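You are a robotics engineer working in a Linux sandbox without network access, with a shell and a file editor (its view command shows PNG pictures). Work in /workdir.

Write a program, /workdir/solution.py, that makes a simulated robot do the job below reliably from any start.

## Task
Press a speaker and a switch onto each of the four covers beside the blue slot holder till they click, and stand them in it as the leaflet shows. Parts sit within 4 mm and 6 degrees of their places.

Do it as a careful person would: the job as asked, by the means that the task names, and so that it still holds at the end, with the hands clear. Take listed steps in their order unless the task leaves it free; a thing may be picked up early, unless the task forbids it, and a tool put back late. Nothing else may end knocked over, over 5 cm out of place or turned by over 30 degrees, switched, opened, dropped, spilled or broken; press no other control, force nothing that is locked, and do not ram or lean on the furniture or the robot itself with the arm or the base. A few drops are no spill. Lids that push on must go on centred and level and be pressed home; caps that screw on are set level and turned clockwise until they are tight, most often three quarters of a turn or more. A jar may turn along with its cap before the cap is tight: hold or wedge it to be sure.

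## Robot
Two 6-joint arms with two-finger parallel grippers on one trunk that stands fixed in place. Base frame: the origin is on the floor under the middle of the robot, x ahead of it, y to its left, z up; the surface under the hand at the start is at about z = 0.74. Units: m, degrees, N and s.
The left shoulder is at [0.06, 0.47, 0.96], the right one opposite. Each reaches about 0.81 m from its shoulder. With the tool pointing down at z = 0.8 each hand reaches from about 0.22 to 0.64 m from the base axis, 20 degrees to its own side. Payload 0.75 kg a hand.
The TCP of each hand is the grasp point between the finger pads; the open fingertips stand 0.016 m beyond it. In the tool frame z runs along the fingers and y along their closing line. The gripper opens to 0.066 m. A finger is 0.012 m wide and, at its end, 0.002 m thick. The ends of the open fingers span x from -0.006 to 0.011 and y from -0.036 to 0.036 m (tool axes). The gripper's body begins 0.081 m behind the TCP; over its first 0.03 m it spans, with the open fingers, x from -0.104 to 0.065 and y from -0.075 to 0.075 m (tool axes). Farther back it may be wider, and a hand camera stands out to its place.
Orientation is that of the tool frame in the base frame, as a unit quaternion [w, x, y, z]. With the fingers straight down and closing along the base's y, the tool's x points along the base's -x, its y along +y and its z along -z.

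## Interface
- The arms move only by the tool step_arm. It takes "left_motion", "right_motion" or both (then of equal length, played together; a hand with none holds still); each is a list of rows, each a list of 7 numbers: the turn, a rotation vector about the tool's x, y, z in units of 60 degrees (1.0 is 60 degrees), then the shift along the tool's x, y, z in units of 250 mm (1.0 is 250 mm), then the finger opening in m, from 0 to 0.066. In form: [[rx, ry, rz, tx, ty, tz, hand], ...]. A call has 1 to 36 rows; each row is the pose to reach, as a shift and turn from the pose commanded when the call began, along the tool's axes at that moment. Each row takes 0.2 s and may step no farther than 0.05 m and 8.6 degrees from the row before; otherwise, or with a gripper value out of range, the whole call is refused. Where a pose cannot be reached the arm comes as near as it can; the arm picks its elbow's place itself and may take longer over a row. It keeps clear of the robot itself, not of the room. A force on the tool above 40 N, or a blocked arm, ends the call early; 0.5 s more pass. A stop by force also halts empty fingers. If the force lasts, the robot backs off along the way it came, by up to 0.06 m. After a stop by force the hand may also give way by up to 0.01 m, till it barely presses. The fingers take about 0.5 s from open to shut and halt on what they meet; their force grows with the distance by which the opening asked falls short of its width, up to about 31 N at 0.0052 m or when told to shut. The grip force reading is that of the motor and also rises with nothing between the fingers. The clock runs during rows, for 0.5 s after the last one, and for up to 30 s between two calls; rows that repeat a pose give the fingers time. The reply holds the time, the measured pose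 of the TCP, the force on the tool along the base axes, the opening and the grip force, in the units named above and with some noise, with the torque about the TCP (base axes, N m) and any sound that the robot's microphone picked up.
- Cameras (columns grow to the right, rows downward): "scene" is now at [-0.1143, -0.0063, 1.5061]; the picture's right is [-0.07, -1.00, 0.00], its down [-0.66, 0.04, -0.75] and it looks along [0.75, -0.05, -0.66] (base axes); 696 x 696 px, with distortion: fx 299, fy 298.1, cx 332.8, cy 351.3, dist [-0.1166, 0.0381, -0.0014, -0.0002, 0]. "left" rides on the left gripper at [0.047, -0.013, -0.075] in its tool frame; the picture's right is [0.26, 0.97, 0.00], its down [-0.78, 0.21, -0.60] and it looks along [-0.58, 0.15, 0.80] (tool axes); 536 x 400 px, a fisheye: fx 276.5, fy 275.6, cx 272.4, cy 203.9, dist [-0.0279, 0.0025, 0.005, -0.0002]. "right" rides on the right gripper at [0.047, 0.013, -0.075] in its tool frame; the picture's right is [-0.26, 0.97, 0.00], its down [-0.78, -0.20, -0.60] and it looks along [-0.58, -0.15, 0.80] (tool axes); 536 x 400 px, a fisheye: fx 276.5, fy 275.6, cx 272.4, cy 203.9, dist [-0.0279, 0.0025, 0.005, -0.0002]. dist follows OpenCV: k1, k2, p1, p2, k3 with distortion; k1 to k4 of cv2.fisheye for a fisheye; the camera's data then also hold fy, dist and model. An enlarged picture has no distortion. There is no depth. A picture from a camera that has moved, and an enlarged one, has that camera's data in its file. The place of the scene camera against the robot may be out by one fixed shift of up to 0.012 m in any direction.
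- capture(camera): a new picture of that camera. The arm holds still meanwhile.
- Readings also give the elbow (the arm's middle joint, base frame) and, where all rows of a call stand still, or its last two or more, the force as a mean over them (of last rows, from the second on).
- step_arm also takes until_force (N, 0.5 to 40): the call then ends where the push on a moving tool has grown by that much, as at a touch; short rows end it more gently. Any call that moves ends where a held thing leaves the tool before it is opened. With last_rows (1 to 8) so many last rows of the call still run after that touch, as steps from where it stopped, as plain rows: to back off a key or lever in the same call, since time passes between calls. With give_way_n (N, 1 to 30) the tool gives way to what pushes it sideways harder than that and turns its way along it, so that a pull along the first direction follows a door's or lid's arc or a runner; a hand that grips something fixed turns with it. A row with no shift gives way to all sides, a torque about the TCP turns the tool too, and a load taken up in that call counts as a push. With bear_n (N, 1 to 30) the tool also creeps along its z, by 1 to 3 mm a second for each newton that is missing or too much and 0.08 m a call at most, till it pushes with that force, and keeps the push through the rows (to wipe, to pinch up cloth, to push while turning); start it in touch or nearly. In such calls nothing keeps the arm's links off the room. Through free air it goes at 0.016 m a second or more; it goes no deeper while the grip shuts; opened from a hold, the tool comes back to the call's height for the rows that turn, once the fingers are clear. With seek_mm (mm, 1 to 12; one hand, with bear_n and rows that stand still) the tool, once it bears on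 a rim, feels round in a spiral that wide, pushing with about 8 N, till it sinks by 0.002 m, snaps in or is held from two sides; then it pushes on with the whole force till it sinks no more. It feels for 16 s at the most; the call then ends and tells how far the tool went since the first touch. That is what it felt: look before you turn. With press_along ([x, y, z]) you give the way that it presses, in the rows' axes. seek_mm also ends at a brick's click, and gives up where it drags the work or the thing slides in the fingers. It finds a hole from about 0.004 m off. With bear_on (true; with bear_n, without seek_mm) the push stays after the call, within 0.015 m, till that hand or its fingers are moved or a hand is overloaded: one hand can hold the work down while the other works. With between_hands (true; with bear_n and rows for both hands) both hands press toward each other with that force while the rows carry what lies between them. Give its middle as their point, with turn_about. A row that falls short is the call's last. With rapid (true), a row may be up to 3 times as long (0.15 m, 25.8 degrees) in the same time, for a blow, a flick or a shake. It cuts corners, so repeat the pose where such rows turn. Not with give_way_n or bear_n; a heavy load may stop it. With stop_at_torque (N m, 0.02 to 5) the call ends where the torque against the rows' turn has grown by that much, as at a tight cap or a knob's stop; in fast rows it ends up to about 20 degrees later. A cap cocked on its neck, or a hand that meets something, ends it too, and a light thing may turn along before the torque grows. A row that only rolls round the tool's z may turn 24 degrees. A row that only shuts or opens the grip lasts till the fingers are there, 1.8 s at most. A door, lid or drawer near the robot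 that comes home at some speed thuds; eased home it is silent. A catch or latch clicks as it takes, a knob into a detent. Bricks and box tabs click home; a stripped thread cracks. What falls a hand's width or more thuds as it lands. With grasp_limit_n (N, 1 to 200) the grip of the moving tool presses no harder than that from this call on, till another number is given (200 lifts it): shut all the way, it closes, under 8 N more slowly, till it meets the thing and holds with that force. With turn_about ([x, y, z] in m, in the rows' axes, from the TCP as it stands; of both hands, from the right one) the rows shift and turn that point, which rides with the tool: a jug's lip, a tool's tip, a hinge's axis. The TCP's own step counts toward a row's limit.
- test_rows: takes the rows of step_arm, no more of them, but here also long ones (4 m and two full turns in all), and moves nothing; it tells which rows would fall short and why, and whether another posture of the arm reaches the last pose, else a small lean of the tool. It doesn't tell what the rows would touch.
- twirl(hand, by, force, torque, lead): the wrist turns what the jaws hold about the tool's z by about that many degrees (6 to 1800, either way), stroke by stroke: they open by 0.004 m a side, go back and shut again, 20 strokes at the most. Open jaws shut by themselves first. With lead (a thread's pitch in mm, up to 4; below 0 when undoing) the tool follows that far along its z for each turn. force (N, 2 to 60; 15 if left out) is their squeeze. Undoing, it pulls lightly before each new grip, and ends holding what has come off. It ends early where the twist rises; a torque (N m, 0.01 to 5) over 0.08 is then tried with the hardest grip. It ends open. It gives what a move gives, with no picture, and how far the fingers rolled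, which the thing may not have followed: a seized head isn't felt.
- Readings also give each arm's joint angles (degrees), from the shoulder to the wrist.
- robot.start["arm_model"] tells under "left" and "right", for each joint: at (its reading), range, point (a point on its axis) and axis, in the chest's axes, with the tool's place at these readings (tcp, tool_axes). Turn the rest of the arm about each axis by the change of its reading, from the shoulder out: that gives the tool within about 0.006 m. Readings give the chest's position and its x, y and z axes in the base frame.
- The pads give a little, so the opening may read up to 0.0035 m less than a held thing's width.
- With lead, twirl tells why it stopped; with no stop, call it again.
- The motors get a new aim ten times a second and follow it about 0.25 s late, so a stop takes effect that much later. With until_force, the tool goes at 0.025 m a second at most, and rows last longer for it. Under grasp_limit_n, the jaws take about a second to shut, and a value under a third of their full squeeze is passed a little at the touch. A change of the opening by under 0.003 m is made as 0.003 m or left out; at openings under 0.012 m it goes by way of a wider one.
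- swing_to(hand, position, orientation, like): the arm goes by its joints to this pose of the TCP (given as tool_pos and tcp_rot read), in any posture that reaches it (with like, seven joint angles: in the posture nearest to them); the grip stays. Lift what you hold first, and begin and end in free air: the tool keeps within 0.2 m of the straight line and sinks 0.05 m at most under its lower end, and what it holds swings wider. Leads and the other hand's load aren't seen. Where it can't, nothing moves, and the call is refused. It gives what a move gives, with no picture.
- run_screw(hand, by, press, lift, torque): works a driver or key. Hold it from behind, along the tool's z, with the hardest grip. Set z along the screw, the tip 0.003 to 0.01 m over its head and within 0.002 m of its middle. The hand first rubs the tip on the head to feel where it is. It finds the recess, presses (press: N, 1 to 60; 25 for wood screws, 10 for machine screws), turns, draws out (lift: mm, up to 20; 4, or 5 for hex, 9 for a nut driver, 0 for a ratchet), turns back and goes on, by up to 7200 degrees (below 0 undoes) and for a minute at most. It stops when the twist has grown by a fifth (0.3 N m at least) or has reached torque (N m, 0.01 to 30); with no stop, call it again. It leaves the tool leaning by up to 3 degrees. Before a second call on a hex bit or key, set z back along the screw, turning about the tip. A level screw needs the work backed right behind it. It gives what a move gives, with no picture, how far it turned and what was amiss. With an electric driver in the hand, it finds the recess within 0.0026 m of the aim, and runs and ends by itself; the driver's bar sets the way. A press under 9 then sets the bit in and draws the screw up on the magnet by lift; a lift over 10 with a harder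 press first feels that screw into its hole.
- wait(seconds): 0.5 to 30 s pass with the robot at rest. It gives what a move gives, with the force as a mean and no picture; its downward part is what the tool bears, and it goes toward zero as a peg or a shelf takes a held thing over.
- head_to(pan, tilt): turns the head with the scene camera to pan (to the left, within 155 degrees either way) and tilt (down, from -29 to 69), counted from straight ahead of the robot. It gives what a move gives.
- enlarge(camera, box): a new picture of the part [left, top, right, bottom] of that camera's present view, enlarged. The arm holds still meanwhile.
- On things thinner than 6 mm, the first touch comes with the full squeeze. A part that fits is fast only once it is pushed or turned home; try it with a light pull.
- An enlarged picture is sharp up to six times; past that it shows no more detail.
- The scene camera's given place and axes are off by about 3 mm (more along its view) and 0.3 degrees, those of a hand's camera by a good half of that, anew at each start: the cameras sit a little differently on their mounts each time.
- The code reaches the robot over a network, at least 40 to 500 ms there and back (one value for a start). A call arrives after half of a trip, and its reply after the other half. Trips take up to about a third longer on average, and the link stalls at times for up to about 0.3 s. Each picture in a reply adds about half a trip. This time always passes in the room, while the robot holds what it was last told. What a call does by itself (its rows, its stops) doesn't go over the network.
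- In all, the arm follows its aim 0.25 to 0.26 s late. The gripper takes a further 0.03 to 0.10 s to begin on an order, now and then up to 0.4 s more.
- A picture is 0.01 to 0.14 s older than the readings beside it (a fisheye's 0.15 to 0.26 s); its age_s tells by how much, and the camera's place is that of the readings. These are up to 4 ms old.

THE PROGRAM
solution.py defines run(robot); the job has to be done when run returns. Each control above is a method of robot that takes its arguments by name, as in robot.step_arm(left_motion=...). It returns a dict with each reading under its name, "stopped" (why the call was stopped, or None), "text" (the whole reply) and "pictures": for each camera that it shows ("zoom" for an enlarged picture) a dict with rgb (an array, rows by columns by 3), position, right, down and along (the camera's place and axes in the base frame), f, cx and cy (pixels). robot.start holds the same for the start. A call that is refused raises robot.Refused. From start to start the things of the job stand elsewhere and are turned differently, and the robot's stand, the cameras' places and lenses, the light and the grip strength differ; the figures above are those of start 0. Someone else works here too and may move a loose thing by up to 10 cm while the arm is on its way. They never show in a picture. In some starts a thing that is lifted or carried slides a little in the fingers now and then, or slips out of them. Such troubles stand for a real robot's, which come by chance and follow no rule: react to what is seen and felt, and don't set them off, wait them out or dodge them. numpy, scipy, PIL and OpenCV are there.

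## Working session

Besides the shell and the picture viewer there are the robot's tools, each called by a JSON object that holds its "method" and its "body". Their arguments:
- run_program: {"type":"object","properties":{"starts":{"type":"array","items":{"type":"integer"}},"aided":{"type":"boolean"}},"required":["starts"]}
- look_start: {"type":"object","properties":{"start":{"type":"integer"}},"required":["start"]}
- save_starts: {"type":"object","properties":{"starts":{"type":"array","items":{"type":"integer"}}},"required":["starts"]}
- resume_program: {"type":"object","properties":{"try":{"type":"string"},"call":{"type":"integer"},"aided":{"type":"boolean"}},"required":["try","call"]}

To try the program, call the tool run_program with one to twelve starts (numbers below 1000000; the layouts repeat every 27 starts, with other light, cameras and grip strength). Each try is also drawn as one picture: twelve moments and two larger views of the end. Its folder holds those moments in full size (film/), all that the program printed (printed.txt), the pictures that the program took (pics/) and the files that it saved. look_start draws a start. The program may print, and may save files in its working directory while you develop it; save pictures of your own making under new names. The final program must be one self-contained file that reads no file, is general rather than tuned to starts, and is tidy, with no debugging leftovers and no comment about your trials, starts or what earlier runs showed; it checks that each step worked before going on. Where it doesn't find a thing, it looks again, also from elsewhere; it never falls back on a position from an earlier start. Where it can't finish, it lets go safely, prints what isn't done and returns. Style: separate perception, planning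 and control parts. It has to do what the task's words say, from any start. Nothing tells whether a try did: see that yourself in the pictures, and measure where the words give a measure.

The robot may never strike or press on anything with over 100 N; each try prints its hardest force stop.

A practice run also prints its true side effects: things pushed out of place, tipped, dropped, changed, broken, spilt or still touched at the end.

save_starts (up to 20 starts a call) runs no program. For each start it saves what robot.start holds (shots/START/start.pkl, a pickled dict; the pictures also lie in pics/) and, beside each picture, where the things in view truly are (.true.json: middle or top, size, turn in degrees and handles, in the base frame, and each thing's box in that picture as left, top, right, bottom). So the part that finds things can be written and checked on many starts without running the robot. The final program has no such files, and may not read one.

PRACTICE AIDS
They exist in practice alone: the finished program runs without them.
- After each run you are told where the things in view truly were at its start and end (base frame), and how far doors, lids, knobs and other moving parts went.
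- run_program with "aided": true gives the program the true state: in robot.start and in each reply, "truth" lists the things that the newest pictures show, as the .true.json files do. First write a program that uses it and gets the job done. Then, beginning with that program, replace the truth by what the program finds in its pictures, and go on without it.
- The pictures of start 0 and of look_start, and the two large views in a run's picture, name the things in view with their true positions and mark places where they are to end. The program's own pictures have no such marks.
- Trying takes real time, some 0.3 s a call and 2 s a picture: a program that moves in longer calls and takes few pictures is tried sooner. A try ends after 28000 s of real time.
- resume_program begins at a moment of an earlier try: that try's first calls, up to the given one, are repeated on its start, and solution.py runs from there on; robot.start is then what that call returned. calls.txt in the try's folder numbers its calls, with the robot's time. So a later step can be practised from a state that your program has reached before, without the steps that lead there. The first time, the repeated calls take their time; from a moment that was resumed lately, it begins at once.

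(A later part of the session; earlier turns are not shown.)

```bash
cd /workdir && cat src/c_models.py src/d_finding.py
```

```text
# ======================================================================================
# Perception, part 2: the shapes of the things.
# ======================================================================================

class Shape:
    """A body made of blocks (low corner, high corner and, if turned, a pose).

    Called with an eye's place it serves as a model: it gives the edges seen from there.
    """
    CORNERS = np.array(list(itertools.product((0, 1), repeat=3)))
    EDGES = [(a, a + b) for a in range(8) for b in (1, 2, 4) if not a & b]

    def __init__(self, blocks, spacing, least=3.0):
        self.solids, self.corners, edges, self.least = [], [], [], least
        for low, high, *T in blocks:
            T = T[0] if T else np.eye(4)
            corners = apply(T, np.where(self.CORNERS, high, low))
            self.solids.append(Solid.box(low, high).placed(T))
            self.corners.append(corners)
            edges += [segment(corners[a], corners[b], spacing) for a, b in self.EDGES
                      if np.linalg.norm(corners[a] - corners[b]) > 1.2 * spacing]
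        self.points, self.tangents = join(edges)

    def hides(self, eye, points):
        return np.any([solid.grown(-0.03).hides(eye, points) for solid in self.solids], 0)

    def __call__(self, eye):
        seen = ~self.hides(eye, self.points)
        return [(self.points[seen], self.tangents[seen], colour, 0, self.least)]

    def outline(self, eye, margin):
        """The edges with nothing of the body within `margin` on their outer side, running anticlockwise."""
        points, tangents = self(eye)[0][:2]
        outward = margin * unit(np.cross(points - eye, tangents))
        free = [~self.hides(eye, eye + 9 * (points + s * outward - eye))
                & ~self.hides(eye, eye + 9 * (points + 0.15 * s * outward - eye)) for s in (1, -1)]
        one_side = free[0] != free[1]
        return points[one_side], (tangents * np.where(free[0], 1, -1)[:, None])[one_side]


def rounded_outline(half, radius, spacing):
    parts = []
    for k, corner in enumerate([(1, 1), (-1, 1), (-1, -1), (1, -1)]):
        centre, out = np.r_[(half - radius) * corner, 0], turn(z=90 * k)[:3, 1]
        following = np.r_[(half - radius) * (-corner[1], corner[0]), 0]
        parts += [circle(centre, radius, 2, 90 * k, 90 * k + 90),
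                  segment(centre + radius * out, following + radius * out, spacing)]
    return join(parts)


def window(centre, half, spacing, z=0.0):
    corners = [np.r_[centre + np.array(half) * c, z] for c in [(1, 1), (1, -1), (-1, -1), (-1, 1)]]
    return join([segment(0.85 * a + 0.15 * b, 0.15 * a + 0.85 * b, spacing)
                 for a, b in zip(corners, corners[1:] + corners[:1])])


# Fingers, in the tool's frame: wedges that meet at their tips.
TIP = np.array([3.35, 0.0, 15.65])
TIP_WIDTH, TIP_THICKNESS = 9.9, 1.55


def finger_solids(opening):
    solids = []
    for s in (1, -1):
        normals = np.array([[0, 0, 1], [0, 0, -1], [1, 0, 0.19], [-1, 0, 0.35], [0, -s, -0.1], [0, s, 0.46]])
        inner = TIP + (0, s * opening / 2, 0)
        solids.append(Solid(normals, normals @ inner + (0, 97, TIP_WIDTH / 2, TIP_WIDTH / 2, 0, TIP_THICKNESS)))
    return solids


def fingers(opening):
    near, far = (TIP + (s * TIP_WIDTH / 2, opening / 2 - 0.1, 0) for s in (1, -1))
    outer = near + (0, TIP_THICKNESS, 0)
    points, tangents = join([segment(outer + np.array([0.19, 0.46, -1]) * 30, outer, 1.0),
                             segment(0.9 * near + 0.1 * far, 0.1 * near + 0.9 * far, 0.7),
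                             segment(far, far + np.array([-0.35, 0.1, -1]) * 40, 1.5)])
    edges = join([(points * (1, s, 1), tangents * (s, 1, s)) for s in (1, -1)])
    return lambda eye: [(*edges, brightness, 1, 5.0)]


# Cover: origin under the middle of the plate, y toward the battery end, z toward the parts.
COVER_HALF = np.array([62.5, 75.0])
PLATE = 1.8
COVER_BLOCKS = [Solid.box((-58, 29, 0), (53, 48, 18.5)), Solid.box((-58, 48, 0), (54, 69.5, 18.5))]
COVER_SLOT = np.array([45.1, -7.9])
COVER_TERMINALS = np.array([(50, 38.3, 18), (-4, 57, 18), (-56, 38, 18), (-56, 57, 18)])
COVER_OUTLINE = join([rounded_outline(COVER_HALF, 9.0, 3.0),
                      window(COVER_SLOT, (2.1, 5.4), 2.0), window((-36.1, 20.9), (4.3, 3.4), 2.0)])


def lying_cover(eye):
    points, tangents = COVER_OUTLINE[0] + (0, 0, PLATE), COVER_OUTLINE[1]
    seen = ~np.any([block.hides(eye, points) for block in COVER_BLOCKS], 0)
    return [(points[seen], tangents[seen], greenness, 1, 3.0)]


# Speaker: origin under its middle, z toward the magnet, the copper tab toward -y.
SPEAKER_RADIUS, SPEAKER_RIM, SPEAKER_HEIGHT = 11.45, 2.9, 5.8
SPEAKER_TAB = np.array([0.0, -9.1, 3.7])
SPEAKER_SOLIDS = [Solid.disc((0, 0), SPEAKER_RADIUS, 0, SPEAKER_RIM), Solid.disc((0, 0), 7.0, 0, SPEAKER_HEIGHT)]


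def speaker(eye):
    foot, rim, magnet = (circle((0, 0, z), radius, 60) for z, radius in
                         ((0, SPEAKER_RADIUS), (SPEAKER_RIM, SPEAKER_RADIUS), (SPEAKER_HEIGHT, 6.8)))
    points, tangents = join([foot, rim, magnet, window(SPEAKER_TAB[:2], (4.7, 1.4), 0.5, SPEAKER_TAB[2])])
    seen = ~np.any([solid.grown(-0.3).hides(eye, points) for solid in SPEAKER_SOLIDS], 0)
    return [(points[seen], tangents[seen], colour, 0, 3.0)]


# Switch: origin in the middle of the flange's knob side, z toward the pins, the knob toward -y.
SWITCH_HALF = np.array([3.45, 13.7])
SWITCH_BLOCKS = [((-3.25, -13.7, 0), (3.25, 13.7, 0.6)), ((-3.45, -8.6, 0.2), (3.45, 8.6, 5.95)),
                 ((-3.3, -8.45, 5.95), (3.3, 8.45, 6.75)), ((-1.8, -4.5, -4.25), (1.8, -0.75, 0))]
SWITCH_PINS = [((x - 0.2, y - 0.4, 6.75), (x + 0.2, y + 0.4, 10.3))
               for x in (-1.45, 1.45) for y in (-6.1, -2.03, 2.03, 6.1)]
SWITCH = Shape(SWITCH_BLOCKS + SWITCH_PINS, 0.7)
SWITCH_KNOB = np.array([0.0, -2.7, -2.8])
SWITCH_MIDDLE = np.array([0.0, 0.0, 3.0])
SWITCH_HOLES = [join([circle((0, y, z), 1.1, 10) for y in (-11.1, 11.1)]) for z in (-0.01, 0.61)]
SWITCH_FACE = join([SWITCH_HOLES[0], window((0, 0), (2.0, 5.2), 0.7, -0.01)])


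def switch(eye):
    points, tangents = SWITCH_HOLES[1] if eye[2] > 0 else SWITCH_FACE
    seen = ~SWITCH.hides(eye, points) & (abs(eye[2]) > 0.25 * np.linalg.norm(eye))
    return [(*distinct(*join([SWITCH(eye)[0][:2], (points[seen], tangents[seen])]), eye, 0.7), colour, 0, 2.0)]


# Holder: origin on the table under its middle, the label toward -y. A slot's origin is the middle of its floor.
HOLDER_HALF, HOLDER_TOP = np.array([71.9, 89.5]), 2.9
HOLDER_LABEL = np.array([0.0, -86.0, HOLDER_TOP])
SLOTS = [shift(0, -71.65 + 45 * k, HOLDER_TOP) @ turn(x=-11.8) for k in range(4)]
HOLDER = Shape([((*-HOLDER_HALF, 0), (*HOLDER_HALF, HOLDER_TOP)),
                (HOLDER_LABEL - (20, 3.5, 0.01), HOLDER_LABEL + (20, 3.5, 0.01))]
               + [((-67.9, 2, 0), (67.9, 6.95, 36.1), slot) for slot in SLOTS]
               + [((-67.9, -7.2, -2), (67.9, -6.2, 23.9), slot) for slot in SLOTS], 5.0)


def holder_outline(eye):
    return [(*HOLDER.outline(eye, 3.0), blueness, -1, 3.0)]


# Parts board: origin on the table under its middle, the speakers' pedestals toward +y.
BOARD_HALF, BOARD_TOP = np.array([72.0, 43.0]), 6.0
BOARD_COLUMNS = (-54, -18, 18, 54)
PEDESTALS = [shift(x, 22, 13) for x in BOARD_COLUMNS]
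BOARD = Shape([((*-BOARD_HALF, 0), (*BOARD_HALF, BOARD_TOP))]
              + [((x - 4, y - 4, BOARD_TOP), (x + 4, y + 4, 14)) for x in BOARD_COLUMNS for y in (-30.5, -9.5)], 2.0)


# ======================================================================================
# Perception, part 3: finding the things in a picture.
# ======================================================================================

def slack(across, turning, height=0.01, tilt=0.01):
    """How far a thing that lies on the table may be from its guessed pose."""
    return (across, across, height, tilt, tilt, turning)


def levelled(T, eye, z=TABLE):
    """The pose T slid along the line of sight to the height z and laid flat."""
    p = eye + (T[:3, 3] - eye) * (z - eye[2]) / (T[2, 3] - eye[2])
    return flat(p[0], p[1], yaw_of(T), z)


def tint(rgb, a, b):
    return (rgb[..., a] - rgb[..., b]) / (rgb[..., a] + rgb[..., b] + 10)


def off_mat(rgb):
    """1 where a colour is not green or blue, falling to 0 on the mats and the holder."""
    return np.clip((0.22 - tint(rgb, 1, 0)) / 0.12, 0, 1)


def patch(view, T, radius):
    """The colours within a square about the origin of the pose T."""
    across = np.linspace(-radius, radius, 9)
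    return view.rectified(T, across, across).reshape(-1, 3)


class TopView:
    """A part of a picture laid flat on a level plane."""

    def __init__(self, view, centre, half, z, grain):
        self.grain, self.z = grain, z
        self.xs, self.ys = (np.arange(c - half, c + half, grain) for c in centre[:2])
        self.rgb = view.rectified(shift(z=z), self.xs, self.ys)
        self.points = np.stack(np.broadcast_arrays(self.xs[None, :], self.ys[:, None], z), -1)
        self.seen = view.shows(self.points.reshape(-1, 3)).reshape(self.rgb.shape[:2])

    def rectangles(self, inside, outside, half, count):
        """The best places for a rectangle filled with the `inside` map and bordered by the `outside` map."""
        inside, outside = (np.where(self.seen, m, 0.5).astype(np.float32) for m in (inside, outside))
        across = self.grain * np.arange(-(n := int((np.hypot(*half) + 12) / self.grain)), n + 1)
        grid = np.stack(np.meshgrid(across, across), -1)
        yaws, scores = np.arange(0, 180, 4), []
        for yaw in yaws:
            beyond = (np.abs(grid @ turn(z=yaw)[:2, :2]) - half).max(-1)
            masks = (beyond < 0, (beyond < 0) & (beyond > -10), (beyond > 0) & (beyond < 10))
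            scores.append(sum(cv2.filter2D(m, -1, np.float32(mask / mask.sum()), borderType=cv2.BORDER_CONSTANT)
                              for m, mask in zip((inside, inside, outside), masks)) / 3)
        best, which, found = np.max(scores, 0), np.argmax(scores, 0), []
        for _ in range(count):
            at = np.unravel_index(best.argmax(), best.shape)
            found.append((float(best[at]), flat(*self.points[at][:2], yaws[which[at]])))
            best[np.linalg.norm(self.points - self.points[at], axis=-1) < 1.6 * min(half)] = 0
        return found


def reaches(view, point, widest):
    """Shrinking widths of edge searches in pixels, the first one `widest` mm at that point."""
    first = max(3.0, widest * view.f[0] / np.linalg.norm(point - view.eye))
    return np.geomspace(first, 2.0, 3 + int(np.log2(first)))


def locate(view, model, guess, room, reach, grain, turns=(0,), channel=colour):
    """Fits a model that may lie `reach` mm from the guess, turned by one of the `turns`; `grain` is in mm."""
    edges = EdgeMap(view, grain * view.f[0] / np.linalg.norm(guess[:3, 3] - view.eye), channel)
    T = max((edges.slide(model, guess @ turn(z=a), reach) for a in turns), key=lambda found: found[0])[1]
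    sight = inv(guess)[:3, :3] @ (T[:3, 3] - view.eye)
    along = np.square(room[:3])
    back = apply(inv(guess), T[:3, 3]) @ (sight / along) / (sight @ (sight / along))
    T = shift(*back * (view.eye - T[:3, 3])) @ T
    return Fit([view], model, T, room, reaches(view, T[:3, 3], 3 * grain))


def battery_end_shows(view, T):
    """How plainly the battery terminals and the switch's slot lie where this pose has them."""
    spots = [brightness(patch(view, T @ shift(*p), 3.5)) for p in COVER_TERMINALS]
    return (np.mean([np.log((s.max() + 5) / (np.median(s) + 5)) for s in spots])
            + np.max(1 - off_mat(patch(view, T @ shift(*COVER_SLOT, 1), 3))) / 2)


def find_covers(view, centre, half, count, tilt=0.3):
    top = TopView(view, centre, half, TABLE + PLATE, 3.0)
    bare = off_mat(top.rgb)
    value = brightness(top.rgb)[..., 0]
    mat = np.median(value[top.seen & (bare < 0.5)]) if (top.seen & (bare < 0.5)).any() else 100
    found = []
    for score, T in top.rectangles(bare * np.clip(2.6 - 1.5 * value / mat, 0, 1), 1 - bare, COVER_HALF, count):
        if score > 0.68:
            fits = [Fit([view], lying_cover, T @ turn(z=a), slack(8, 4, 8, tilt), reaches(view, T[:3, 3], 9))
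                    for a in (0, 180)]
            fit = max(fits, key=lambda f: battery_end_shows(view, f.T))
            if fit.share > 0.5 and fit.hits > 40:
                found.append(fit)
    return found


def find_holder(view):
    """Finds the blue holder by its white label."""
    blue = np.uint8((tint(view.rgb, 2, 1) > 0.15) & (tint(view.rgb, 2, 0) > 0.25))
    count, labels, stats, middles = cv2.connectedComponentsWithStats(blue)
    if count < 2:
        return None
    biggest = 1 + stats[1:, cv2.CC_STAT_AREA].argmax()
    hull = cv2.fillConvexPoly(np.zeros_like(blue), cv2.convexHull(cv2.findNonZero(np.uint8(labels == biggest))), 1)
    white = np.uint8(hull & (view.rgb[..., 0] > 0.8 * np.median(view.rgb[labels == biggest][:, 2])))
    count, labels, stats, _ = cv2.connectedComponentsWithStats(white)
    if count < 2:
        return None
    label = view.on_level(np.argwhere(labels == 1 + stats[1:, cv2.CC_STAT_AREA].argmax())[:, ::-1], TABLE + HOLDER_TOP)
    along = np.linalg.svd(label - label.mean(0), full_matrices=False)[2][0]
    T = flat(*label.mean(0)[:2], np.degrees(np.arctan2(along[1], along[0])))
    if apply(inv(T), view.on_level(middles[biggest], TABLE + 20))[1] < 0:
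        T = T @ turn(z=180)
    return fit_holder(view, T @ shift(y=-HOLDER_LABEL[1]), slack(5, 4, 8, 0.3), 8)


def fit_holder(view, guess, room, reach):
    rough = locate(view, holder_outline, guess, room, reach, 1.5, (-3, 0, 3), blueness)
    fit = Fit([view], HOLDER, rough.T, room, (2, 2))
    return fit if rough.share > 0.5 and fit.share > 0.45 else None


def fit_cover(view, guess, room, reach):
    fit = locate(view, lying_cover, guess, room, reach, 1.5, (-6, -3, 0, 3, 6), greenness)
    return fit if fit.share > 0.75 and fit.hits > 40 else None


def find_board(view, centre, half):
    top = TopView(view, centre, half, TABLE + BOARD_TOP, 2.0)
    bare, value = off_mat(top.rgb), brightness(top.rgb)[..., 0]
    white = bare * np.clip(4 * value / np.percentile(value[top.seen], 97) - 1.8, 0, 1)
    fits = [Fit([view], BOARD, T @ turn(z=a), slack(4, 3), reaches(view, T[:3, 3], 4))
            for score, T in top.rectangles(white, 1 - bare, BOARD_HALF, 2) if score > 0.65 for a in (0, 180)]
    return max(fits, key=lambda f: f.hits, default=None)


def crossing(eyes, points):
    """The point nearest to the lines of sight from the eyes through the points."""
    across = [np.eye(3) - np.outer(d, d) for d in unit(np.array(points) - eyes)]
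    return np.linalg.solve(sum(across), sum(m @ eye for m, eye in zip(across, eyes)))


def knob_shows(views, T):
    """How plainly the black knob lies where this pose of a switch has it, and not at its slot's other end."""
    evidence = 0.0
    for view in views:
        darkness = []
        for side in (1, -1):
            points = SWITCH_KNOB * (1, side, 1) + 0.9 * (2 * Shape.CORNERS - 1)
            seen = ~np.any([s.hides(apply(inv(T), view.eye), points) for s in SWITCH.solids[:3]], 0)
            rgb = view.colours(view.pixels(apply(T, points)))
            darkness.append(np.mean(seen * (np.log(rgb.max(1) + 10) + 4 * np.abs(tint(rgb, 1, 0)))))
            darkness[-1] = darkness[-1] / max(seen.mean(), 1e-6), seen.mean()
        evidence += (darkness[1][0] - darkness[0][0]) * min(darkness[0][1], darkness[1][1])
    return evidence


class SwitchFinder:
    def __init__(self):
        self.templates = Templates(switch, SWITCH_MIDDLE, 16, 0.6)

    def find(self, views, point, reach):
        """The switch within `reach` mm of the point, however it lies, from two views."""
        eyes = np.array([view.eye for view in views])
        maps = [EdgeMap(view, 0.5 * view.f[0] / np.linalg.norm(point - view.eye)) for view in views]
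        guesses = []
        for view in views:
            for T in self.templates.search(view, point, reach, 30):
                (a, A), (b, B) = (edges.slide(switch, T, 1 if edges.view is view else 5) for edges in maps)
                middle = crossing(eyes, [apply(A, SWITCH_MIDDLE), apply(B, SWITCH_MIDDLE)])
                guesses.append((a + b, shift(*middle - apply(T, SWITCH_MIDDLE)) @ T))
        guesses.sort(key=lambda guess: -guess[0])
        best = self.best(views, [T for _, T in guesses[:6]])
        about = shift(*SWITCH_MIDDLE)
        best = self.best(views, [best.T @ about @ turn(y=roll) @ inv(about) for roll in (-20, -10, 0, 10, 20)])
        return self.refine(views, max((best.T, best.T @ turn(z=180)), key=lambda T: knob_shows(views, T)))

    def best(self, views, guesses):
        return max((self.refine(views, T) for T in guesses), key=lambda fit: fit.share * fit.hits ** 0.5)

    @staticmethod
    def refine(views, guess):
        per_mm = views[0].f[0] / np.linalg.norm(guess[:3, 3] - views[0].eye)
        return Fit(views, switch, guess, (2, 2, 2, 12, 12, 12), np.r_[1.3, 1.0, 0.7, 0.5, 0.35, 0.3] * per_mm, 0.3 * per_mm)
```

```bash
cd /workdir && cat src/f_calibration.py src/g_planning.py src/h_task.py dev/harness.py mk.sh
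```

```text
# ======================================================================================
# Perception, part 4: where the hands and their cameras truly are.
# ======================================================================================

def calibrate_mount(arm):
    """Finds the camera's place on the hand from a picture of the fingertips."""
    view = arm.look(apply(arm.tool, TIP - (0, 0, 8)), 80)
    view.screens = []
    fit = Fit([view], fingers(arm.opening), arm.tool, (3, 3, 3, 0.1, 0.1, 0.1), reaches(view, arm.tool[:3, 3], 5))
    if fit.share < 0.6:
        return False
    arm.mount = inv(fit.T) @ view.T
    return True


class Calibration:
    """Estimates the arms' joint offsets, and the places of marks on the table, from sightings of the marks."""
    SPREAD = np.array([0.6, 0.6, 0.6, 0.12, 0.12, 0.12])
    LIKELY = np.array([1, 1, 1, 3, 3, 2, 3, 3, 3, 0.5, 0.5, 0.5])

    def __init__(self, arms, marks):
        self.arms, self.first, self.marks = arms, list(marks), list(marks)
        self.sightings = []
        self.values = np.zeros(12 * len(arms) + 3 * len(marks) + 2)

    def note(self, arm, view, mark, fit):
        weights = np.linalg.inv(np.linalg.cholesky(fit.covariance + np.diag(self.SPREAD ** 2)))
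        self.sightings.append((arm, arm.q.copy(), mark, inv(fit.T) @ view.T @ inv(arm.mount), weights))

    def adopt(self, values):
        for arm, own in zip(self.arms, values[:12 * len(self.arms)].reshape(-1, 12)):
            centre = shift(400, 0, TABLE)
            arm.offsets, arm.base = own[:6], centre @ step(own[6:]) @ inv(centre)
        self.scene_shift = shift(*values[-2:])
        self.marks = [self.scene_shift @ T @ flat(*own, 0)
                      for T, own in zip(self.first, values[12 * len(self.arms):-2].reshape(-1, 3))]

    def misfits(self):
        return np.array([weights @ unstep(seen @ inv(arm.place(q)) @ self.marks[mark])
                         for arm, q, mark, seen, weights in self.sightings]).reshape(-1, 6)

    def solve(self):
        likely = np.r_[np.tile(self.LIKELY, len(self.arms)), np.tile([2.5, 2.5, 0.4], len(self.marks)), 10, 10]

        def errors(values):
            self.adopt(values)
            return np.r_[(self.misfits() * trust).ravel(), values / likely]

        trust = 1.0
        for _ in range(4):
            e = errors(self.values)
            J = np.stack([(errors(self.values + 1e-3 * d) - e) * 1e3 for d in np.eye(len(likely))], 1)
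            self.values = self.values - np.linalg.lstsq(J, e, rcond=None)[0]
            self.adopt(self.values)
            trust = 1 / np.sqrt(1 + (self.misfits() ** 2).sum(1, keepdims=True) / 25)


# ======================================================================================
# Planning
# ======================================================================================

def rest_pose(arm):
    return aim((330, 450 * arm.sign, 950))


def viewpoint(arm, point, distance, yaw, lean, slant=15):
    """The tool pose at which the camera sees a point `slant` degrees off the tool's axis, toward the fingers."""
    T = aim((0, 0, 0), yaw, lean)
    sight = arm.mount[:3, 3] + distance * unit(np.array([-np.tan(np.radians(slant)), 0.1 * arm.sign, 1]))
    return shift(*(point - T[:3, :3] @ sight)) @ T


# ======================================================================================
# The job
# ======================================================================================

class Job:
    def __init__(self, robot):
        self.robot = robot
        self.left, self.right = self.arms = [Arm(robot, side) for side in SIDES]
        self.scene_shift = np.eye(4)

    def overview(self, point, span):
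        """An enlarged picture of the scene camera, about `span` mm wide at that point."""
        self.robot.head_to(pan=0, tilt=52)
        wide = View(self.robot.capture(camera="scene")["pictures"]["scene"])
        middle, half = wide.pixels(np.asarray(point, float)), wide.f[0] * span / 2 / np.linalg.norm(point - wide.eye)
        box = [int(a) for a in np.r_[middle - half, middle + half]]
        view = View(self.robot.enlarge(camera="scene", box=box)["pictures"]["zoom"])
        view.T = self.scene_shift @ view.T
        return view

    def survey(self):
        for arm in self.arms:
            arm.asked_opening = 44
            arm.swing(aim((400, 420 * arm.sign, 960), -20 * arm.sign, 60))
            arm.grip(44)
            if not calibrate_mount(arm):
                raise Trouble("fingers not seen")
            arm.asked_opening = OPEN
            arm.travel(rest_pose(arm), 900)
        view = self.overview((530, 130, TABLE), 400)
        self.holder = levelled(find_holder(view).T, view.eye)
        centre = apply(self.holder, (260, -60, 0))
        view = self.overview(centre, 680)
        self.covers = [levelled(fit.T, view.eye) for fit in find_covers(view, centre, 330, 6)]

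    def calibrate(self):
        marks = [self.holder] + self.covers
        calibration = Calibration(self.arms, marks)
        for arm in self.arms:
            covers = sorted(range(1, len(marks)), key=lambda k: np.linalg.norm(marks[k][:2, 3] - arm.shoulder[:2]))
            other = 0 if arm is self.left else covers[1]
            for mark, roll, lean in ((covers[0], 0, 15), (covers[0], 70, 15), (other, 60, 20), (other, 0, 0),
                                     (other, -70, 20), (covers[2 if other else 1], 0, 40)):
                point = calibration.marks[mark][:3, 3]
                poses = [viewpoint(arm, point, 250 + 40 * k, arm.bearing(point) + (roll * 0.7 ** k) * arm.sign,
                                   lean + 7 * k) for k in range(4)]
                poses = [T for T in poses if arm.posture(T) is not None]
                if not poses:
                    continue
                arm.travel(poses[0], 880)
                view = arm.look(point, 290)
                if any(s[0] is arm for s in calibration.sightings):
                    fit = (fit_cover if mark else fit_holder)(view, calibration.marks[mark], slack(10, 3, 10, 3), 30)
                else:
                    fit = min(find_covers(view, point, 150, 2, tilt=4), key=lambda f: gap(f.T, marks[mark])[0])
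                if fit:
                    calibration.note(arm, view, mark, fit)
                    calibration.solve()
            arm.travel(rest_pose(arm), 900)
        self.scene_shift = calibration.scene_shift
        self.holder, *self.covers = calibration.marks
        self.calibration = calibration


import pickle,os,json,time,traceback
np.set_printoptions(precision=2,suppress=True,linewidth=200)
def startno(): return int(os.getcwd().split('start')[-1])
LOG=[]; _out=open('log.txt','a'); CALLS=[0]; NOW=[0]
def say(*a):
    print('[%d %.0fs]'%(CALLS[0],NOW[0]),*[('%.2f'%x if isinstance(x,float) else x) for x in a],file=_out,flush=True)
class Spy:
    def __init__(s,robot): s._r=robot; s.start=robot.start; s.Refused=robot.Refused
    def __getattr__(s,n):
        f=getattr(s._r,n)
        def g(**k):
            r=f(**k); CALLS[0]+=1; NOW[0]=r.get('time',NOW[0]); s.last=r
            if r.get('stopped'): say('STOP',r['stopped'])
            if any(w in r['text'].lower() for w in('click','thud','sound','crack','heard')): say('SOUND',[l for l in r['text'].split('\n') if any(w in l.lower() for w in('click','thud','sound','crack','heard'))])
            return r
        return g
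_send=Arm.send
def _s(s,C,**k):
    q0=s.q.copy(); c0=s.command.copy()
    try: return _send(s,C,**k)
    finally: LOG.append(dict(h=s.side,q0=q0,c0=c0,C=np.array(C),q=s.q.copy(),F=s.force,o=s.opening,call=CALLS[0],tool=s.tool))
Arm.send=_s
_follow=Arm.follow
def _f(s,path):
    _follow(s,path); LOG[-1]['path']=np.array(path); d=s.tool; g=s.place(path[-1])
    if VERB: say('  go',s.side,g[:3,3].round(),'err',apply(d,TIP)-apply(g,TIP),rotvec(d@inv(g)))
Arm.follow=_f
_nudge=Arm.nudge
def _n(s,goal,point=TIP):
    w=goal-apply(s.tool,point); _nudge(s,goal,point)
    if VERB: say('  nudge',s.side,w,'left',goal-apply(s.tool,point),'Fz',float(s.force[2]))
Arm.nudge=_n
_look=Arm.look; VIEWS={}
def _l(s,p,span):
    v=_look(s,p,span); v.call=CALLS[0]; VIEWS[CALLS[0]]=dict(T=v.T.copy(),tool=s.tool,o=s.opening,h=s.side,p=np.array(p),q=s.q.copy()); return v
Arm.look=_l
VERB=True
def keep(job,name):
    st={k:v for k,v in job.__dict__.items() if k not in('robot','arms','left','right','calibration')}
    pickle.dump((CALLS[0],st,[{k:v for k,v in a.__dict__.items() if k not in('robot','lens','chain')} for a in job.arms],job._start),open(name+'.pkl','wb')); say('kept',name)
def restore(robot,f):
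    n,st,arms,start=pickle.load(open('/workdir/runs/'+f+'.pkl','rb')); now=robot.start; robot.start=start; job=Job(robot); job.__dict__.update(st); CALLS[0]=n
    for a,d in zip(job.arms,arms): a.__dict__.update(d)
    return job
def run(robot):
    robot=Spy(robot)
    try: experiment(robot)
    except Exception: say(traceback.format_exc()); print(traceback.format_exc()[-300:])
    finally: pickle.dump((LOG,VIEWS),open('log.pkl','wb'))
def begin(robot):
    job=Job(robot); job._start=robot.start; return job
def truth(name): return [t for t in json.load(open('/workdir/shots/%d/pics/000_scene.true.json'%(startno()%27)))['things'] if name in t['name']]
def tipat(T): return T@shift(*-TIP)
cat /workdir/src/*.py /workdir/dev/harness.py /workdir/dev/$1.py > /workdir/solution.py; python3 -m py_compile /workdir/solution.py
```

```bash
cd /workdir && cat dev/x6.py dev/x7.py dev/x8.py dev/x9.py dev/lib.py dev/show.py dev/a2.py; ls runs; cat runs/015_start27/log.txt | tail -70
```

```text
def tipat(T): return T@shift(*-TIP)
def experiment(robot):
    job=begin(robot); job.survey(); job.calibrate(); c=job.calibration; L,R=job.arms; var=startno()//27
    for a,v in zip(job.arms,c.values[:24].reshape(2,12)): say(a.side,v)
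    for s,m in zip(c.sightings,c.misfits()): say(s[0].side,s[2],m)
    ctr=apply(job.holder,(0,-180,0)); job.board=find_board(job.overview(ctr,400),ctr,200).T; say(job.board[:3,3])
    keep(job,'cal')
    C=min(job.covers,key=lambda T:np.linalg.norm(T[:2,3]-(400,-50))); W=flat(385,-45,90)
    G=tipat(shift(-14,49,4.5)@DOWN)
    R.asked_opening=54; R.travel(shift(z=90)@C@G,880); v=R.look(C[:3,3],260); f=fit_cover(v,C,slack(3,1,1,.3),10); say(f.share,unstep(inv(C)@f.T)); C=f.T
    R.approach(C@G,4,.7); R.grip(0); say('grip',R.opening,unstep(inv(C@G)@R.tool)); G2=inv(C)@R.tool
    R.move(shift(z=40)@R.tool)
    R.travel(shift(z=30)@W@G2,0,pace=30); R.approach(W@G2,4,.7); R.grip(54); R.move(shift(z=90)@R.tool); v=R.look(W[:3,3],260); f=fit_cover(v,W,slack(3,1,1,.3),10); say(f.share,unstep(inv(W)@f.T)); job.W=W=f.T
    R.travel(rest_pose(R),900); keep(job,'fetched')
    S=job.board@PEDESTALS[3]; GS=tipat(shift(0,0,(1.0,3.9)[var%2])@turn(z=90)@DOWN)
    L.asked_opening=(32,22)[var%2]; L.travel(shift(z=30)@S@GS,860); v=L.look(S[:3,3],55); f=locate(v,speaker,S,slack(3,5,.5,.3),14,.4); say('speaker',f.share,unstep(inv(S)@f.T)); S=f.T
    L.approach(S@GS,6); v=L.look(S[:3,3],45); f=Fit([v],speaker,S,slack(1,3,1,.3),reaches(v,S[:3,3],1.5)); say('speaker',f.share,unstep(inv(S)@f.T))
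    L.grip(0,15); say('grip',L.opening); L.move(shift(z=40)@L.tool); v=L.look(apply(L.tool,TIP),45); f=Fit([v],speaker,L.tool@inv(GS),(1,1,.3,3,3,5),reaches(v,S[:3,3],1.5)); say('in hand',f.share,unstep(GS@inv(L.tool)@f.T),np.sqrt(np.diag(f.covariance)))
    job.GS=GS2=inv(f.T)@L.tool; seat=shift(36.1,56,16.3)
    L.travel(W@shift(0,-55,60)@seat@GS2,830); v=L.look(apply(W,(20,10,0)),220); f=fit_cover(v,W,slack(3,1,1,.3),5); say('cover',f.share,f.hits,unstep(inv(W)@f.T),np.sqrt(np.diag(f.covariance))); job.W=W=f.T
    keep(job,'hover')
    T=W@seat@GS2; pt=inv(GS2)[:3,3]; L.move(shift(z=25)@T); L.approach(shift(z=3.5)@T,5,.15,pt); L.look(apply(L.tool,TIP),60); keep(job,'above')
    say(L.creep(apply(W@seat,(0,0,.7)),np.array([0,0,-1.]),.15,pt,1.0),unstep(inv(T)@L.tool))
    L.look(apply(L.tool,TIP),60)
    if var%2==0:
        L.grip(30); L.look(apply(L.tool,TIP),60); L.move(shift(z=20)@L.tool); L.grip(0); L.look(apply(W@seat,(0,0,0)),60)
        P=tipat(W@seat@shift(z=6.8)@turn(z=90)@DOWN); L.approach(P,5)
    c0=L.command.copy()
    for F in (4,8,12,16,20,25,30):
        L.send([c0+L.pushing(np.array([0,0,-F]))]*2); say(F,L.force,apply(inv(W@seat)@L.tool,TIP),robot.last['text'][:300] if F==30 else '')
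    L.send([c0]); L.grip(30); L.move(shift(z=30)@L.tool); L.look(apply(W@seat,(0,0,0)),60); keep(job,'pressed')
def experiment(robot):
    job=begin(robot); job.survey(); job.calibrate(); c=job.calibration; L,R=job.arms
    for a,v in zip(job.arms,c.values[:24].reshape(2,12)): say(a.side,v)
    say('misfit',np.linalg.norm(c.misfits(),axis=1))
    job.overview(apply(job.holder,(-60,-200,0)),330); job.overview(apply(job.holder,(100,-200,0)),330)
    keep(job,'cal')
    for t in truth('switch'):
        p=1000*np.array(t['centre'])
        for roll in (20,-50):
            for lean in (0,10,20,30):
                T=viewpoint(L,p,140,L.bearing(p)+roll,lean,20)
                if L.posture(T) is not None: break
            L.travel(T,800); L.look(p,60)
    say(list(robot.last.keys()),robot.last['text'])
def experiment(robot):
    job=restore(robot,'013_start27/pressed'); L,R=job.arms; W=job.W
    S=job.board@shift(54,-20,14); GS=tipat(shift(0,0,1.5)@turn(z=-90)@DOWN); say('tool x in switch',GS[:3,0])
    L.asked_opening=20; L.travel(shift(z=30)@S@GS,820); v=L.look(S[:3,3],55); f=locate(v,switch,S,slack(3,5,.7,1),6,.4,(-6,0,6)); say('switch',f.share,unstep(inv(S)@f.T)); S=f.T
    L.approach(S@GS,6); L.look(S[:3,3],45)
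    L.grip(0); say('grip',L.opening); G=inv(S)@L.tool; L.move(shift(z=30)@L.tool); v=L.look(apply(L.tool,TIP),45); f=Fit([v],switch,L.tool@inv(G),(1,1,.5,3,3,3),reaches(v,S[:3,3],1.5)); say('in hand',f.share,unstep(G@inv(L.tool)@f.T),np.sqrt(np.diag(f.covariance)))
    job.G=G=inv(f.T)@L.tool; seat=shift(45.1,-7.9,4.5)
    L.travel(shift(z=40)@W@seat@G,800); v=L.look(apply(W,(20,-10,0)),220); f=fit_cover(v,W,slack(3,1,1,.3),5); say('cover',f.share,f.hits,unstep(inv(W)@f.T),np.sqrt(np.diag(f.covariance))); job.W=W=f.T
    L.look(apply(W@seat,(0,0,0)),50)
    T=W@seat@G; pt=inv(G)[:3,3]; L.approach(shift(z=8)@T,5,.3,pt); v=L.look(apply(W,(30,-10,0)),220); f=Fit([v],lying_cover,W,slack(3,1,1,.3),(4,3,2,2)); say('cover',f.share,f.hits,unstep(inv(W)@f.T),np.sqrt(np.diag(f.covariance))); L.look(apply(L.tool,TIP),50); keep(job,'above')
    for z in (6,4.5,3,2,1,0,-1):
        L.creep(apply(W@seat,(0,0,z)),np.array([0,0,-1.]),.3,pt,1.5); say(z,L.force,unstep(inv(W@seat)@L.tool@inv(G)))
        if z in (3,1,-1): L.look(apply(L.tool,TIP),50)
    c0=L.command.copy()
    for F in (4,8,12,16,20,25,30):
        L.send([c0+L.pushing(np.array([0,0,-F]))]*2); say(F,L.force,unstep(inv(W@seat)@L.tool@inv(G)))
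    L.look(apply(L.tool,TIP),50)
    L.send([c0]); L.grip(20); L.move(shift(z=30)@L.tool); L.look(apply(W@seat,(0,0,0)),50); keep(job,'pressed')
def experiment(robot):
    global VERB
    job=restore(robot,'015_start27/pressed'); L,R=job.arms; W=job.W; seat=shift(45.1,-7.9,4.5); VERB=False
    L.grip(0); P=tipat(W@seat@shift(z=12.5)@turn(z=-90)@DOWN); L.approach(P,4); L.look(apply(L.tool,TIP),50); c0=L.command.copy()
    for F in (3,6,9,12,16,20,25,30):
        L.send([c0+L.pushing(np.array([0,0,-F]))]*2); say(F,L.force,apply(inv(W@seat)@L.tool,TIP))
    L.send([c0]); L.move(shift(z=30)@L.tool); L.grip(50); L.look(apply(W@seat,(0,0,0)),50); keep(job,'pressed')
    for j,d,n in ((5,.25,5),(4,.2,6),(3,.25,4),(2,.25,8),(1,.4,10),(0,.08,6)):
        for s in (1,-1,1):
            for k in range(n):
                c=L.command.copy(); c[j]+=s*d*(1 if j!=1 else 1); L.send([c])
import pickle,glob,json,sys,os,time
for _f in sorted(glob.glob('/workdir/src/*.py')): exec(compile(open(_f).read(),_f,'exec'))
np.set_printoptions(precision=2,suppress=True,linewidth=220)
def plot(series,w=400,h=300,title=''):
    im=np.full((h,w,3),255,np.uint8); X=np.concatenate([s[0] for s in series]);Y=np.concatenate([s[1] for s in series])
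    x0,x1,y0,y1=X.min(),X.max()+1e-9,Y.min(),Y.max()+1e-9
    for k,(x,y) in enumerate(series):
        P=np.c_[10+(np.array(x)-x0)/(x1-x0)*(w-20),h-10-(np.array(y)-y0)/(y1-y0)*(h-35)].astype(np.int32); c=[(200,0,0),(0,130,0),(0,0,220),(0,0,0),(200,120,0),(150,0,150)][k%6]
        cv2.polylines(im,[P],False,c,1,cv2.LINE_AA)
        for p in P: cv2.circle(im,tuple(p),2,c,-1)
    cv2.putText(im,'%s x %.2f..%.2f y %.2f..%.2f'%(title,x0,x1,y0,y1),(5,15),0,0.45,(0,0,0)); return im
def save(ims,cols=3,f='/tmp/m.png',size=None):
    if size: ims=[cv2.resize(i,(size,i.shape[0]*size//i.shape[1]),interpolation=cv2.INTER_AREA) for i in ims]
    h=max(i.shape[0] for i in ims); w=max(i.shape[1] for i in ims); cols=min(cols,len(ims))
    W=np.zeros((h*((len(ims)+cols-1)//cols),w*cols,3),np.uint8)
    for k,i in enumerate(ims): W[k//cols*h:k//cols*h+i.shape[0],k%cols*w:k%cols*w+i.shape[1]]=i
    cv2.imwrite(f,W[:,:,::-1])
def bright(rgb,g=1.8): return (255*np.clip(rgb/255.*g,0,1)**.7).astype(np.uint8)
def dots(im,pts,col=(255,0,0),scale=1,r=10):
    for p in pts:
        if np.all(abs(p)<3000): cv2.circle(im,tuple(int(x) for x in ((p+.5)*scale-.5)*16),r,col,-1,cv2.LINE_AA,4)
    return im
def picture(f):
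    d=json.load(open(f[:-4]+'.json')); d['rgb']=cv2.imread(f)[:,:,::-1].copy(); return d
def views(run):
    LOG,V=pickle.load(open('/workdir/runs/%s/log.pkl'%run,'rb')); out={}
    F=[f for f in sorted(glob.glob('/workdir/runs/%s/pics/*_zoom.png'%run)) if json.load(open(f[:-4]+'.json'))['position'][2]<1.4]
    for (n,d),f in zip(V.items(),F[-len(V):]):
        v=View(picture(f)); v.T=d['T']; v.__dict__.update(tool=d['tool'],o=d['o'],h=d['h'],p=d['p'],q=d['q']); v.screens=[s.grown(.5).placed(d['tool']) for s in finger_solids(d['o'])]; out[n]=v
    return out
def overlay(v,model,T,g=1.2,col=(255,0,0),im=None,r=9):
    im=bright(v.rgb,g) if im is None else im
    for P,*_ in model(apply(inv(T),v.eye)):
        P=apply(T,P); dots(im,v.pixels(P[v.shows(P)]),col,r=r)
    return im
def label(im,t): cv2.putText(im,str(t),(4,16),0,.55,(255,255,0),2); return im
exec(open('/workdir/dev/lib.py').read())
V=views(sys.argv[1]); a,b=int(sys.argv[2]),int(sys.argv[3]); size=int(sys.argv[4]) if len(sys.argv)>4 else 320
save([label(bright(v.rgb,1.15),n) for n,v in V.items() if a<=n<=b],1600//size,size=size)
exec(open('dev/lib.py').read())
LOG,V=pickle.load(open('runs/%s/log.pkl'%sys.argv[1],'rb'))
for d in LOG:
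    if int(sys.argv[2])<=d['call']<=int(sys.argv[3]):
        print(d['call'],d['h'][0],len(d['C']),'dc',d['C'][-1]-d['c0'],'dq',d['q']-d['q0'],'lag',d['C'][-1]-d['q'])
002_start0
003_start0
004_start0
005_start1
005_start2
005_start3
005_start4
006_start0
006_start27
006_start54
006_start81
007_start0
007_start27
007_start54
007_start81
008_start0
008_start1
008_start2
008_start27
008_start3
008_start4
009_start1
009_start4
010_start0
010_start1
010_start2
010_start3
010_start4
010_start5
010_start6
010_start7
010_start8
010_start9
011_start0
012_start0
013_start0
013_start27
014_start1
014_start11
014_start14
014_start17
014_start19
014_start5
014_start6
014_start8
015_start27
016_start27
[98 0s] tool x in switch [-0.  1. -0.]
[99 138s]   go left [353.  63. 801.] err [-0.8  -0.77  0.14] [-0.27 -0.13  0.21]
[100 138s] switch 0.48 [-0.17  0.59 -0.09  0.12  0.1  -0.  ]
[101 140s]   go left [354.  63. 777.] err [-1.01  0.66 -1.29] [0.07 0.29 0.25]
[102 141s]   nudge left [ 1.02 -0.66 -2.2 ] left [ 0.35 -0.35 -0.48] Fz 1.90
[103 142s]   nudge left [ 0.35 -0.35 -2.2 ] left [-0.46 -0.23 -0.14] Fz 2.20
[104 143s]   nudge left [-0.46 -0.23 -0.93] left [-0.55  0.27 -0.03] Fz 2.10
[105 144s]   nudge left [-0.55  0.27 -0.03] left [-0.86  0.58 -0.14] Fz 1.80
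[106 144s]   nudge left [-0.86  0.58 -0.14] left [-1.05  0.78 -0.25] Fz 1.30
[108 145s] grip 5.70
[109 147s]   go left [356.  62. 802.] err [ 0.06 -0.34 -0.03] [-0.09 -0.1   0.1 ]
[110 147s] in hand 0.11 [-0.28 -0.29 -0.16 -2.69  6.37  2.06] [0.08 0.18 0.33 0.34 0.44 0.22]
[111 151s]   go left [391.   3. 802.] err [-0.24  0.37 -2.  ] [ 0.01 -0.03 -0.17]
[112 151s] cover 0.98 118 [ 5.58  1.27 -0.47  0.1   0.04 -0.18] [0.16 0.11 0.2  0.23 0.25 0.11]
[114 153s]   go left [391.   8. 774.] err [-1.39  0.1  -2.92] [ 0.21  0.16 -0.05]
[115 154s]   nudge left [ 1.15  0.45 -2.03] left [ 0.45 -0.43  0.2 ] Fz 1.40
[116 155s]   nudge left [ 0.45 -0.43  0.2 ] left [-0.25  0.64  0.2 ] Fz 1.50
[117 156s]   nudge left [-0.25  0.64  0.2 ] left [-0.37  0.55 -1.9 ] Fz 1.60
[118 156s] cover 0.91 69 [ 0.12  0.48  0.22  0.05  0.03 -0.02] [0.18 0.23 0.2  0.21 0.25 0.2 ]
[119 156s] kept above
[120 157s]   nudge left [-0.35  0.55 -1.5 ] left [ 0.36 -1.59  2.43] Fz -0.40
[121 158s]   nudge left [ 0.36 -1.59  0.03] left [ 0.41 -0.12 -1.46] Fz 2.30
[122 159s]   nudge left [ 0.41 -0.12 -1.46] left [0.14 0.15 1.75] Fz 2.10
[123 160s]   nudge left [0.14 0.15 1.75] left [-0.31 -0.02  1.75] Fz 1.30
[124 161s]   nudge left [-0.31 -0.02  1.75] left [-0.13  0.01  1.85] Fz 0.00
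[124 161s] 6 [-1.7  2.8  0. ] [-0.01 -0.14  4.15  0.53 -0.68  0.02]
[125 161s]   nudge left [-0.14  0.01  0.35] left [-0.03  0.08  0.35] Fz 0.90
[126 162s]   nudge left [-0.03  0.08  0.35] left [0.09 0.18 0.44] Fz 0.00
[127 163s]   nudge left [0.09 0.18 0.44] left [0.28 0.19 0.45] Fz 0.10
[127 163s] 4.50 [0.2 1.2 0.1] [-0.19  0.27  4.05  0.53 -0.71 -0.02]
[128 164s]   nudge left [ 0.27  0.19 -1.05] left [ 0.5  -0.15 -1.07] Fz -0.20
[129 164s]   nudge left [ 0.5  -0.15 -1.07] left [ 0.28  0.17 -1.55] Fz 1.70
[130 165s]   nudge left [ 0.28  0.17 -1.5 ] left [ 0.18  0.37 -1.51] Fz 1.90
[130 165s] 3 [-1.9  3.5  1.9] [-0.37  0.19  4.56  0.51 -0.69 -0.02]
[132 166s]   nudge left [ 0.18  0.37 -1.5 ] left [ 0.18  0.39 -1.41] Fz 2.00
[133 167s]   nudge left [ 0.18  0.39 -1.5 ] left [-0.48  1.36 -0.95] Fz 1.20
[134 168s]   nudge left [-0.48  1.36 -1.5 ] left [-0.18  0.96 -0.3 ] Fz 0.10
[135 169s]   nudge left [-0.18  0.96 -0.72] left [ 0.02  0.68 -0.42] Fz -0.90
[135 169s] 2 [ 4.3 -7.  -0.9] [-0.68  0.02  2.42  0.44 -0.57 -0.03]
[136 170s]   nudge left [ 0.02  0.68 -1.42] left [-0.16  0.42 -1.04] Fz 4.10
[136 170s] 1 [  8.6 -14.7   4.1] [-0.42 -0.16  2.04  0.46 -0.57 -0.  ]
[138 171s]   nudge left [-0.16  0.42 -1.5 ] left [-0.25  0.51 -1.29] Fz 3.50
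[139 171s]   nudge left [-0.25  0.51 -1.5 ] left [-0.25  0.57 -0.49] Fz 5.60
[140 172s]   nudge left [-0.25  0.57 -0.83] left [-0.27  0.5  -0.82] Fz 4.20
[141 173s]   nudge left [-0.27  0.5  -0.82] left [-0.27  0.51 -0.83] Fz 5.20
[141 173s] 0 [ 12.  -17.    5.2] [-0.51 -0.28  0.83  0.38 -0.34  0.01]
[142 174s]   nudge left [-0.28  0.51 -1.5 ] left [-0.17  0.4  -1.5 ] Fz 3.80
[143 175s]   nudge left [-0.17  0.4  -1.5 ] left [-0.19  0.42 -1.47] Fz 4.80
[144 175s]   nudge left [-0.19  0.42 -1.5 ] left [-0.21  0.38 -1.51] Fz 5.60
[145 176s]   nudge left [-0.21  0.38 -1.5 ] left [-0.23  0.31 -1.51] Fz 5.40
[145 176s] -1 [ 10.5 -15.1   5.4] [-0.31 -0.22  0.82  0.29 -0.15 -0.06]
[147 177s] 4 [ 4.1 -5.4  6.8] [-0.25 -0.15  0.82  0.21 -0.04 -0.07]
[148 178s] 8 [-4.1  4.9  6.8] [-0.13 -0.06  1.15  0.29  0.01 -0.03]
[149 179s] 12 [  8.3 -11.6  12.9] [-0.24 -0.16  0.84  0.28  0.02 -0.03]
[150 180s] 16 [-2.7  3.3 15.3] [-0.18 -0.26  0.36  0.3   0.17 -0.09]
[151 181s] 20 [-4.6  3.8 17. ] [-0.15 -0.24  0.28  0.29  0.21 -0.16]
[152 182s] 25 [ 2.2 -3.2 23. ] [-0.15 -0.24  0.05  0.3   0.37 -0.12]
[153 183s] 30 [  8.6 -13.3  25.7] [ 0.12  0.04 -2.89  0.29  0.42 -0.21]
[157 187s]   go left [389.  12. 791.] err [ 1.8  -2.25  3.25] [-0.68 -0.49  0.06]
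[158 187s] kept pressed
```

View /workdir/start0/pics/000_scene.png

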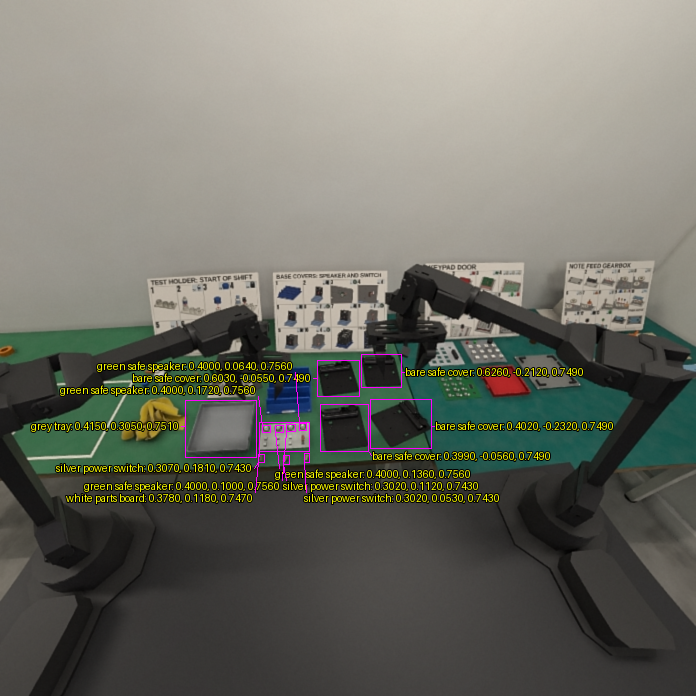

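```bash
cd /workdir && ls runs/002_start0/pics runs/003_start0/pics runs/004_start0/pics | head -120; python3 dev/show.py 015_start27 99 160 400
```

```text
runs/002_start0/pics:
000_left.json
000_left.png
000_right.json
000_right.png
000_scene.json
000_scene.png
001_zoom.json
001_zoom.png
002_zoom.json
002_zoom.png
003_zoom.json
003_zoom.png
004_zoom.json
004_zoom.png
005_zoom.json
005_zoom.png
006_zoom.json
006_zoom.png
007_zoom.json
007_zoom.png

runs/003_start0/pics:
000_left.json
000_left.png
000_right.json
000_right.png
000_scene.json
000_scene.png
002_right.json
002_right.png
003_zoom.json
003_zoom.png
004_zoom.json
004_zoom.png
006_right.json
006_right.png
007_zoom.json
007_zoom.png
008_zoom.json
008_zoom.png
012_left.json
012_left.png
013_zoom.json
013_zoom.png
014_zoom.json
014_zoom.png
016_left.json
016_left.png
017_zoom.json
017_zoom.png
021_left.json
021_left.png
022_zoom.json
022_zoom.png
026_right.json
026_right.png

runs/004_start0/pics:
027_right.json
027_right.png
028_zoom.json
028_zoom.png
029_zoom.json
029_zoom.png
030_zoom.json
030_zoom.png
031_zoom.json
031_zoom.png
032_zoom.json
032_zoom.png
034_right.json
034_right.png
038_scene.json
038_scene.png
039_zoom.json
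039_zoom.png
```

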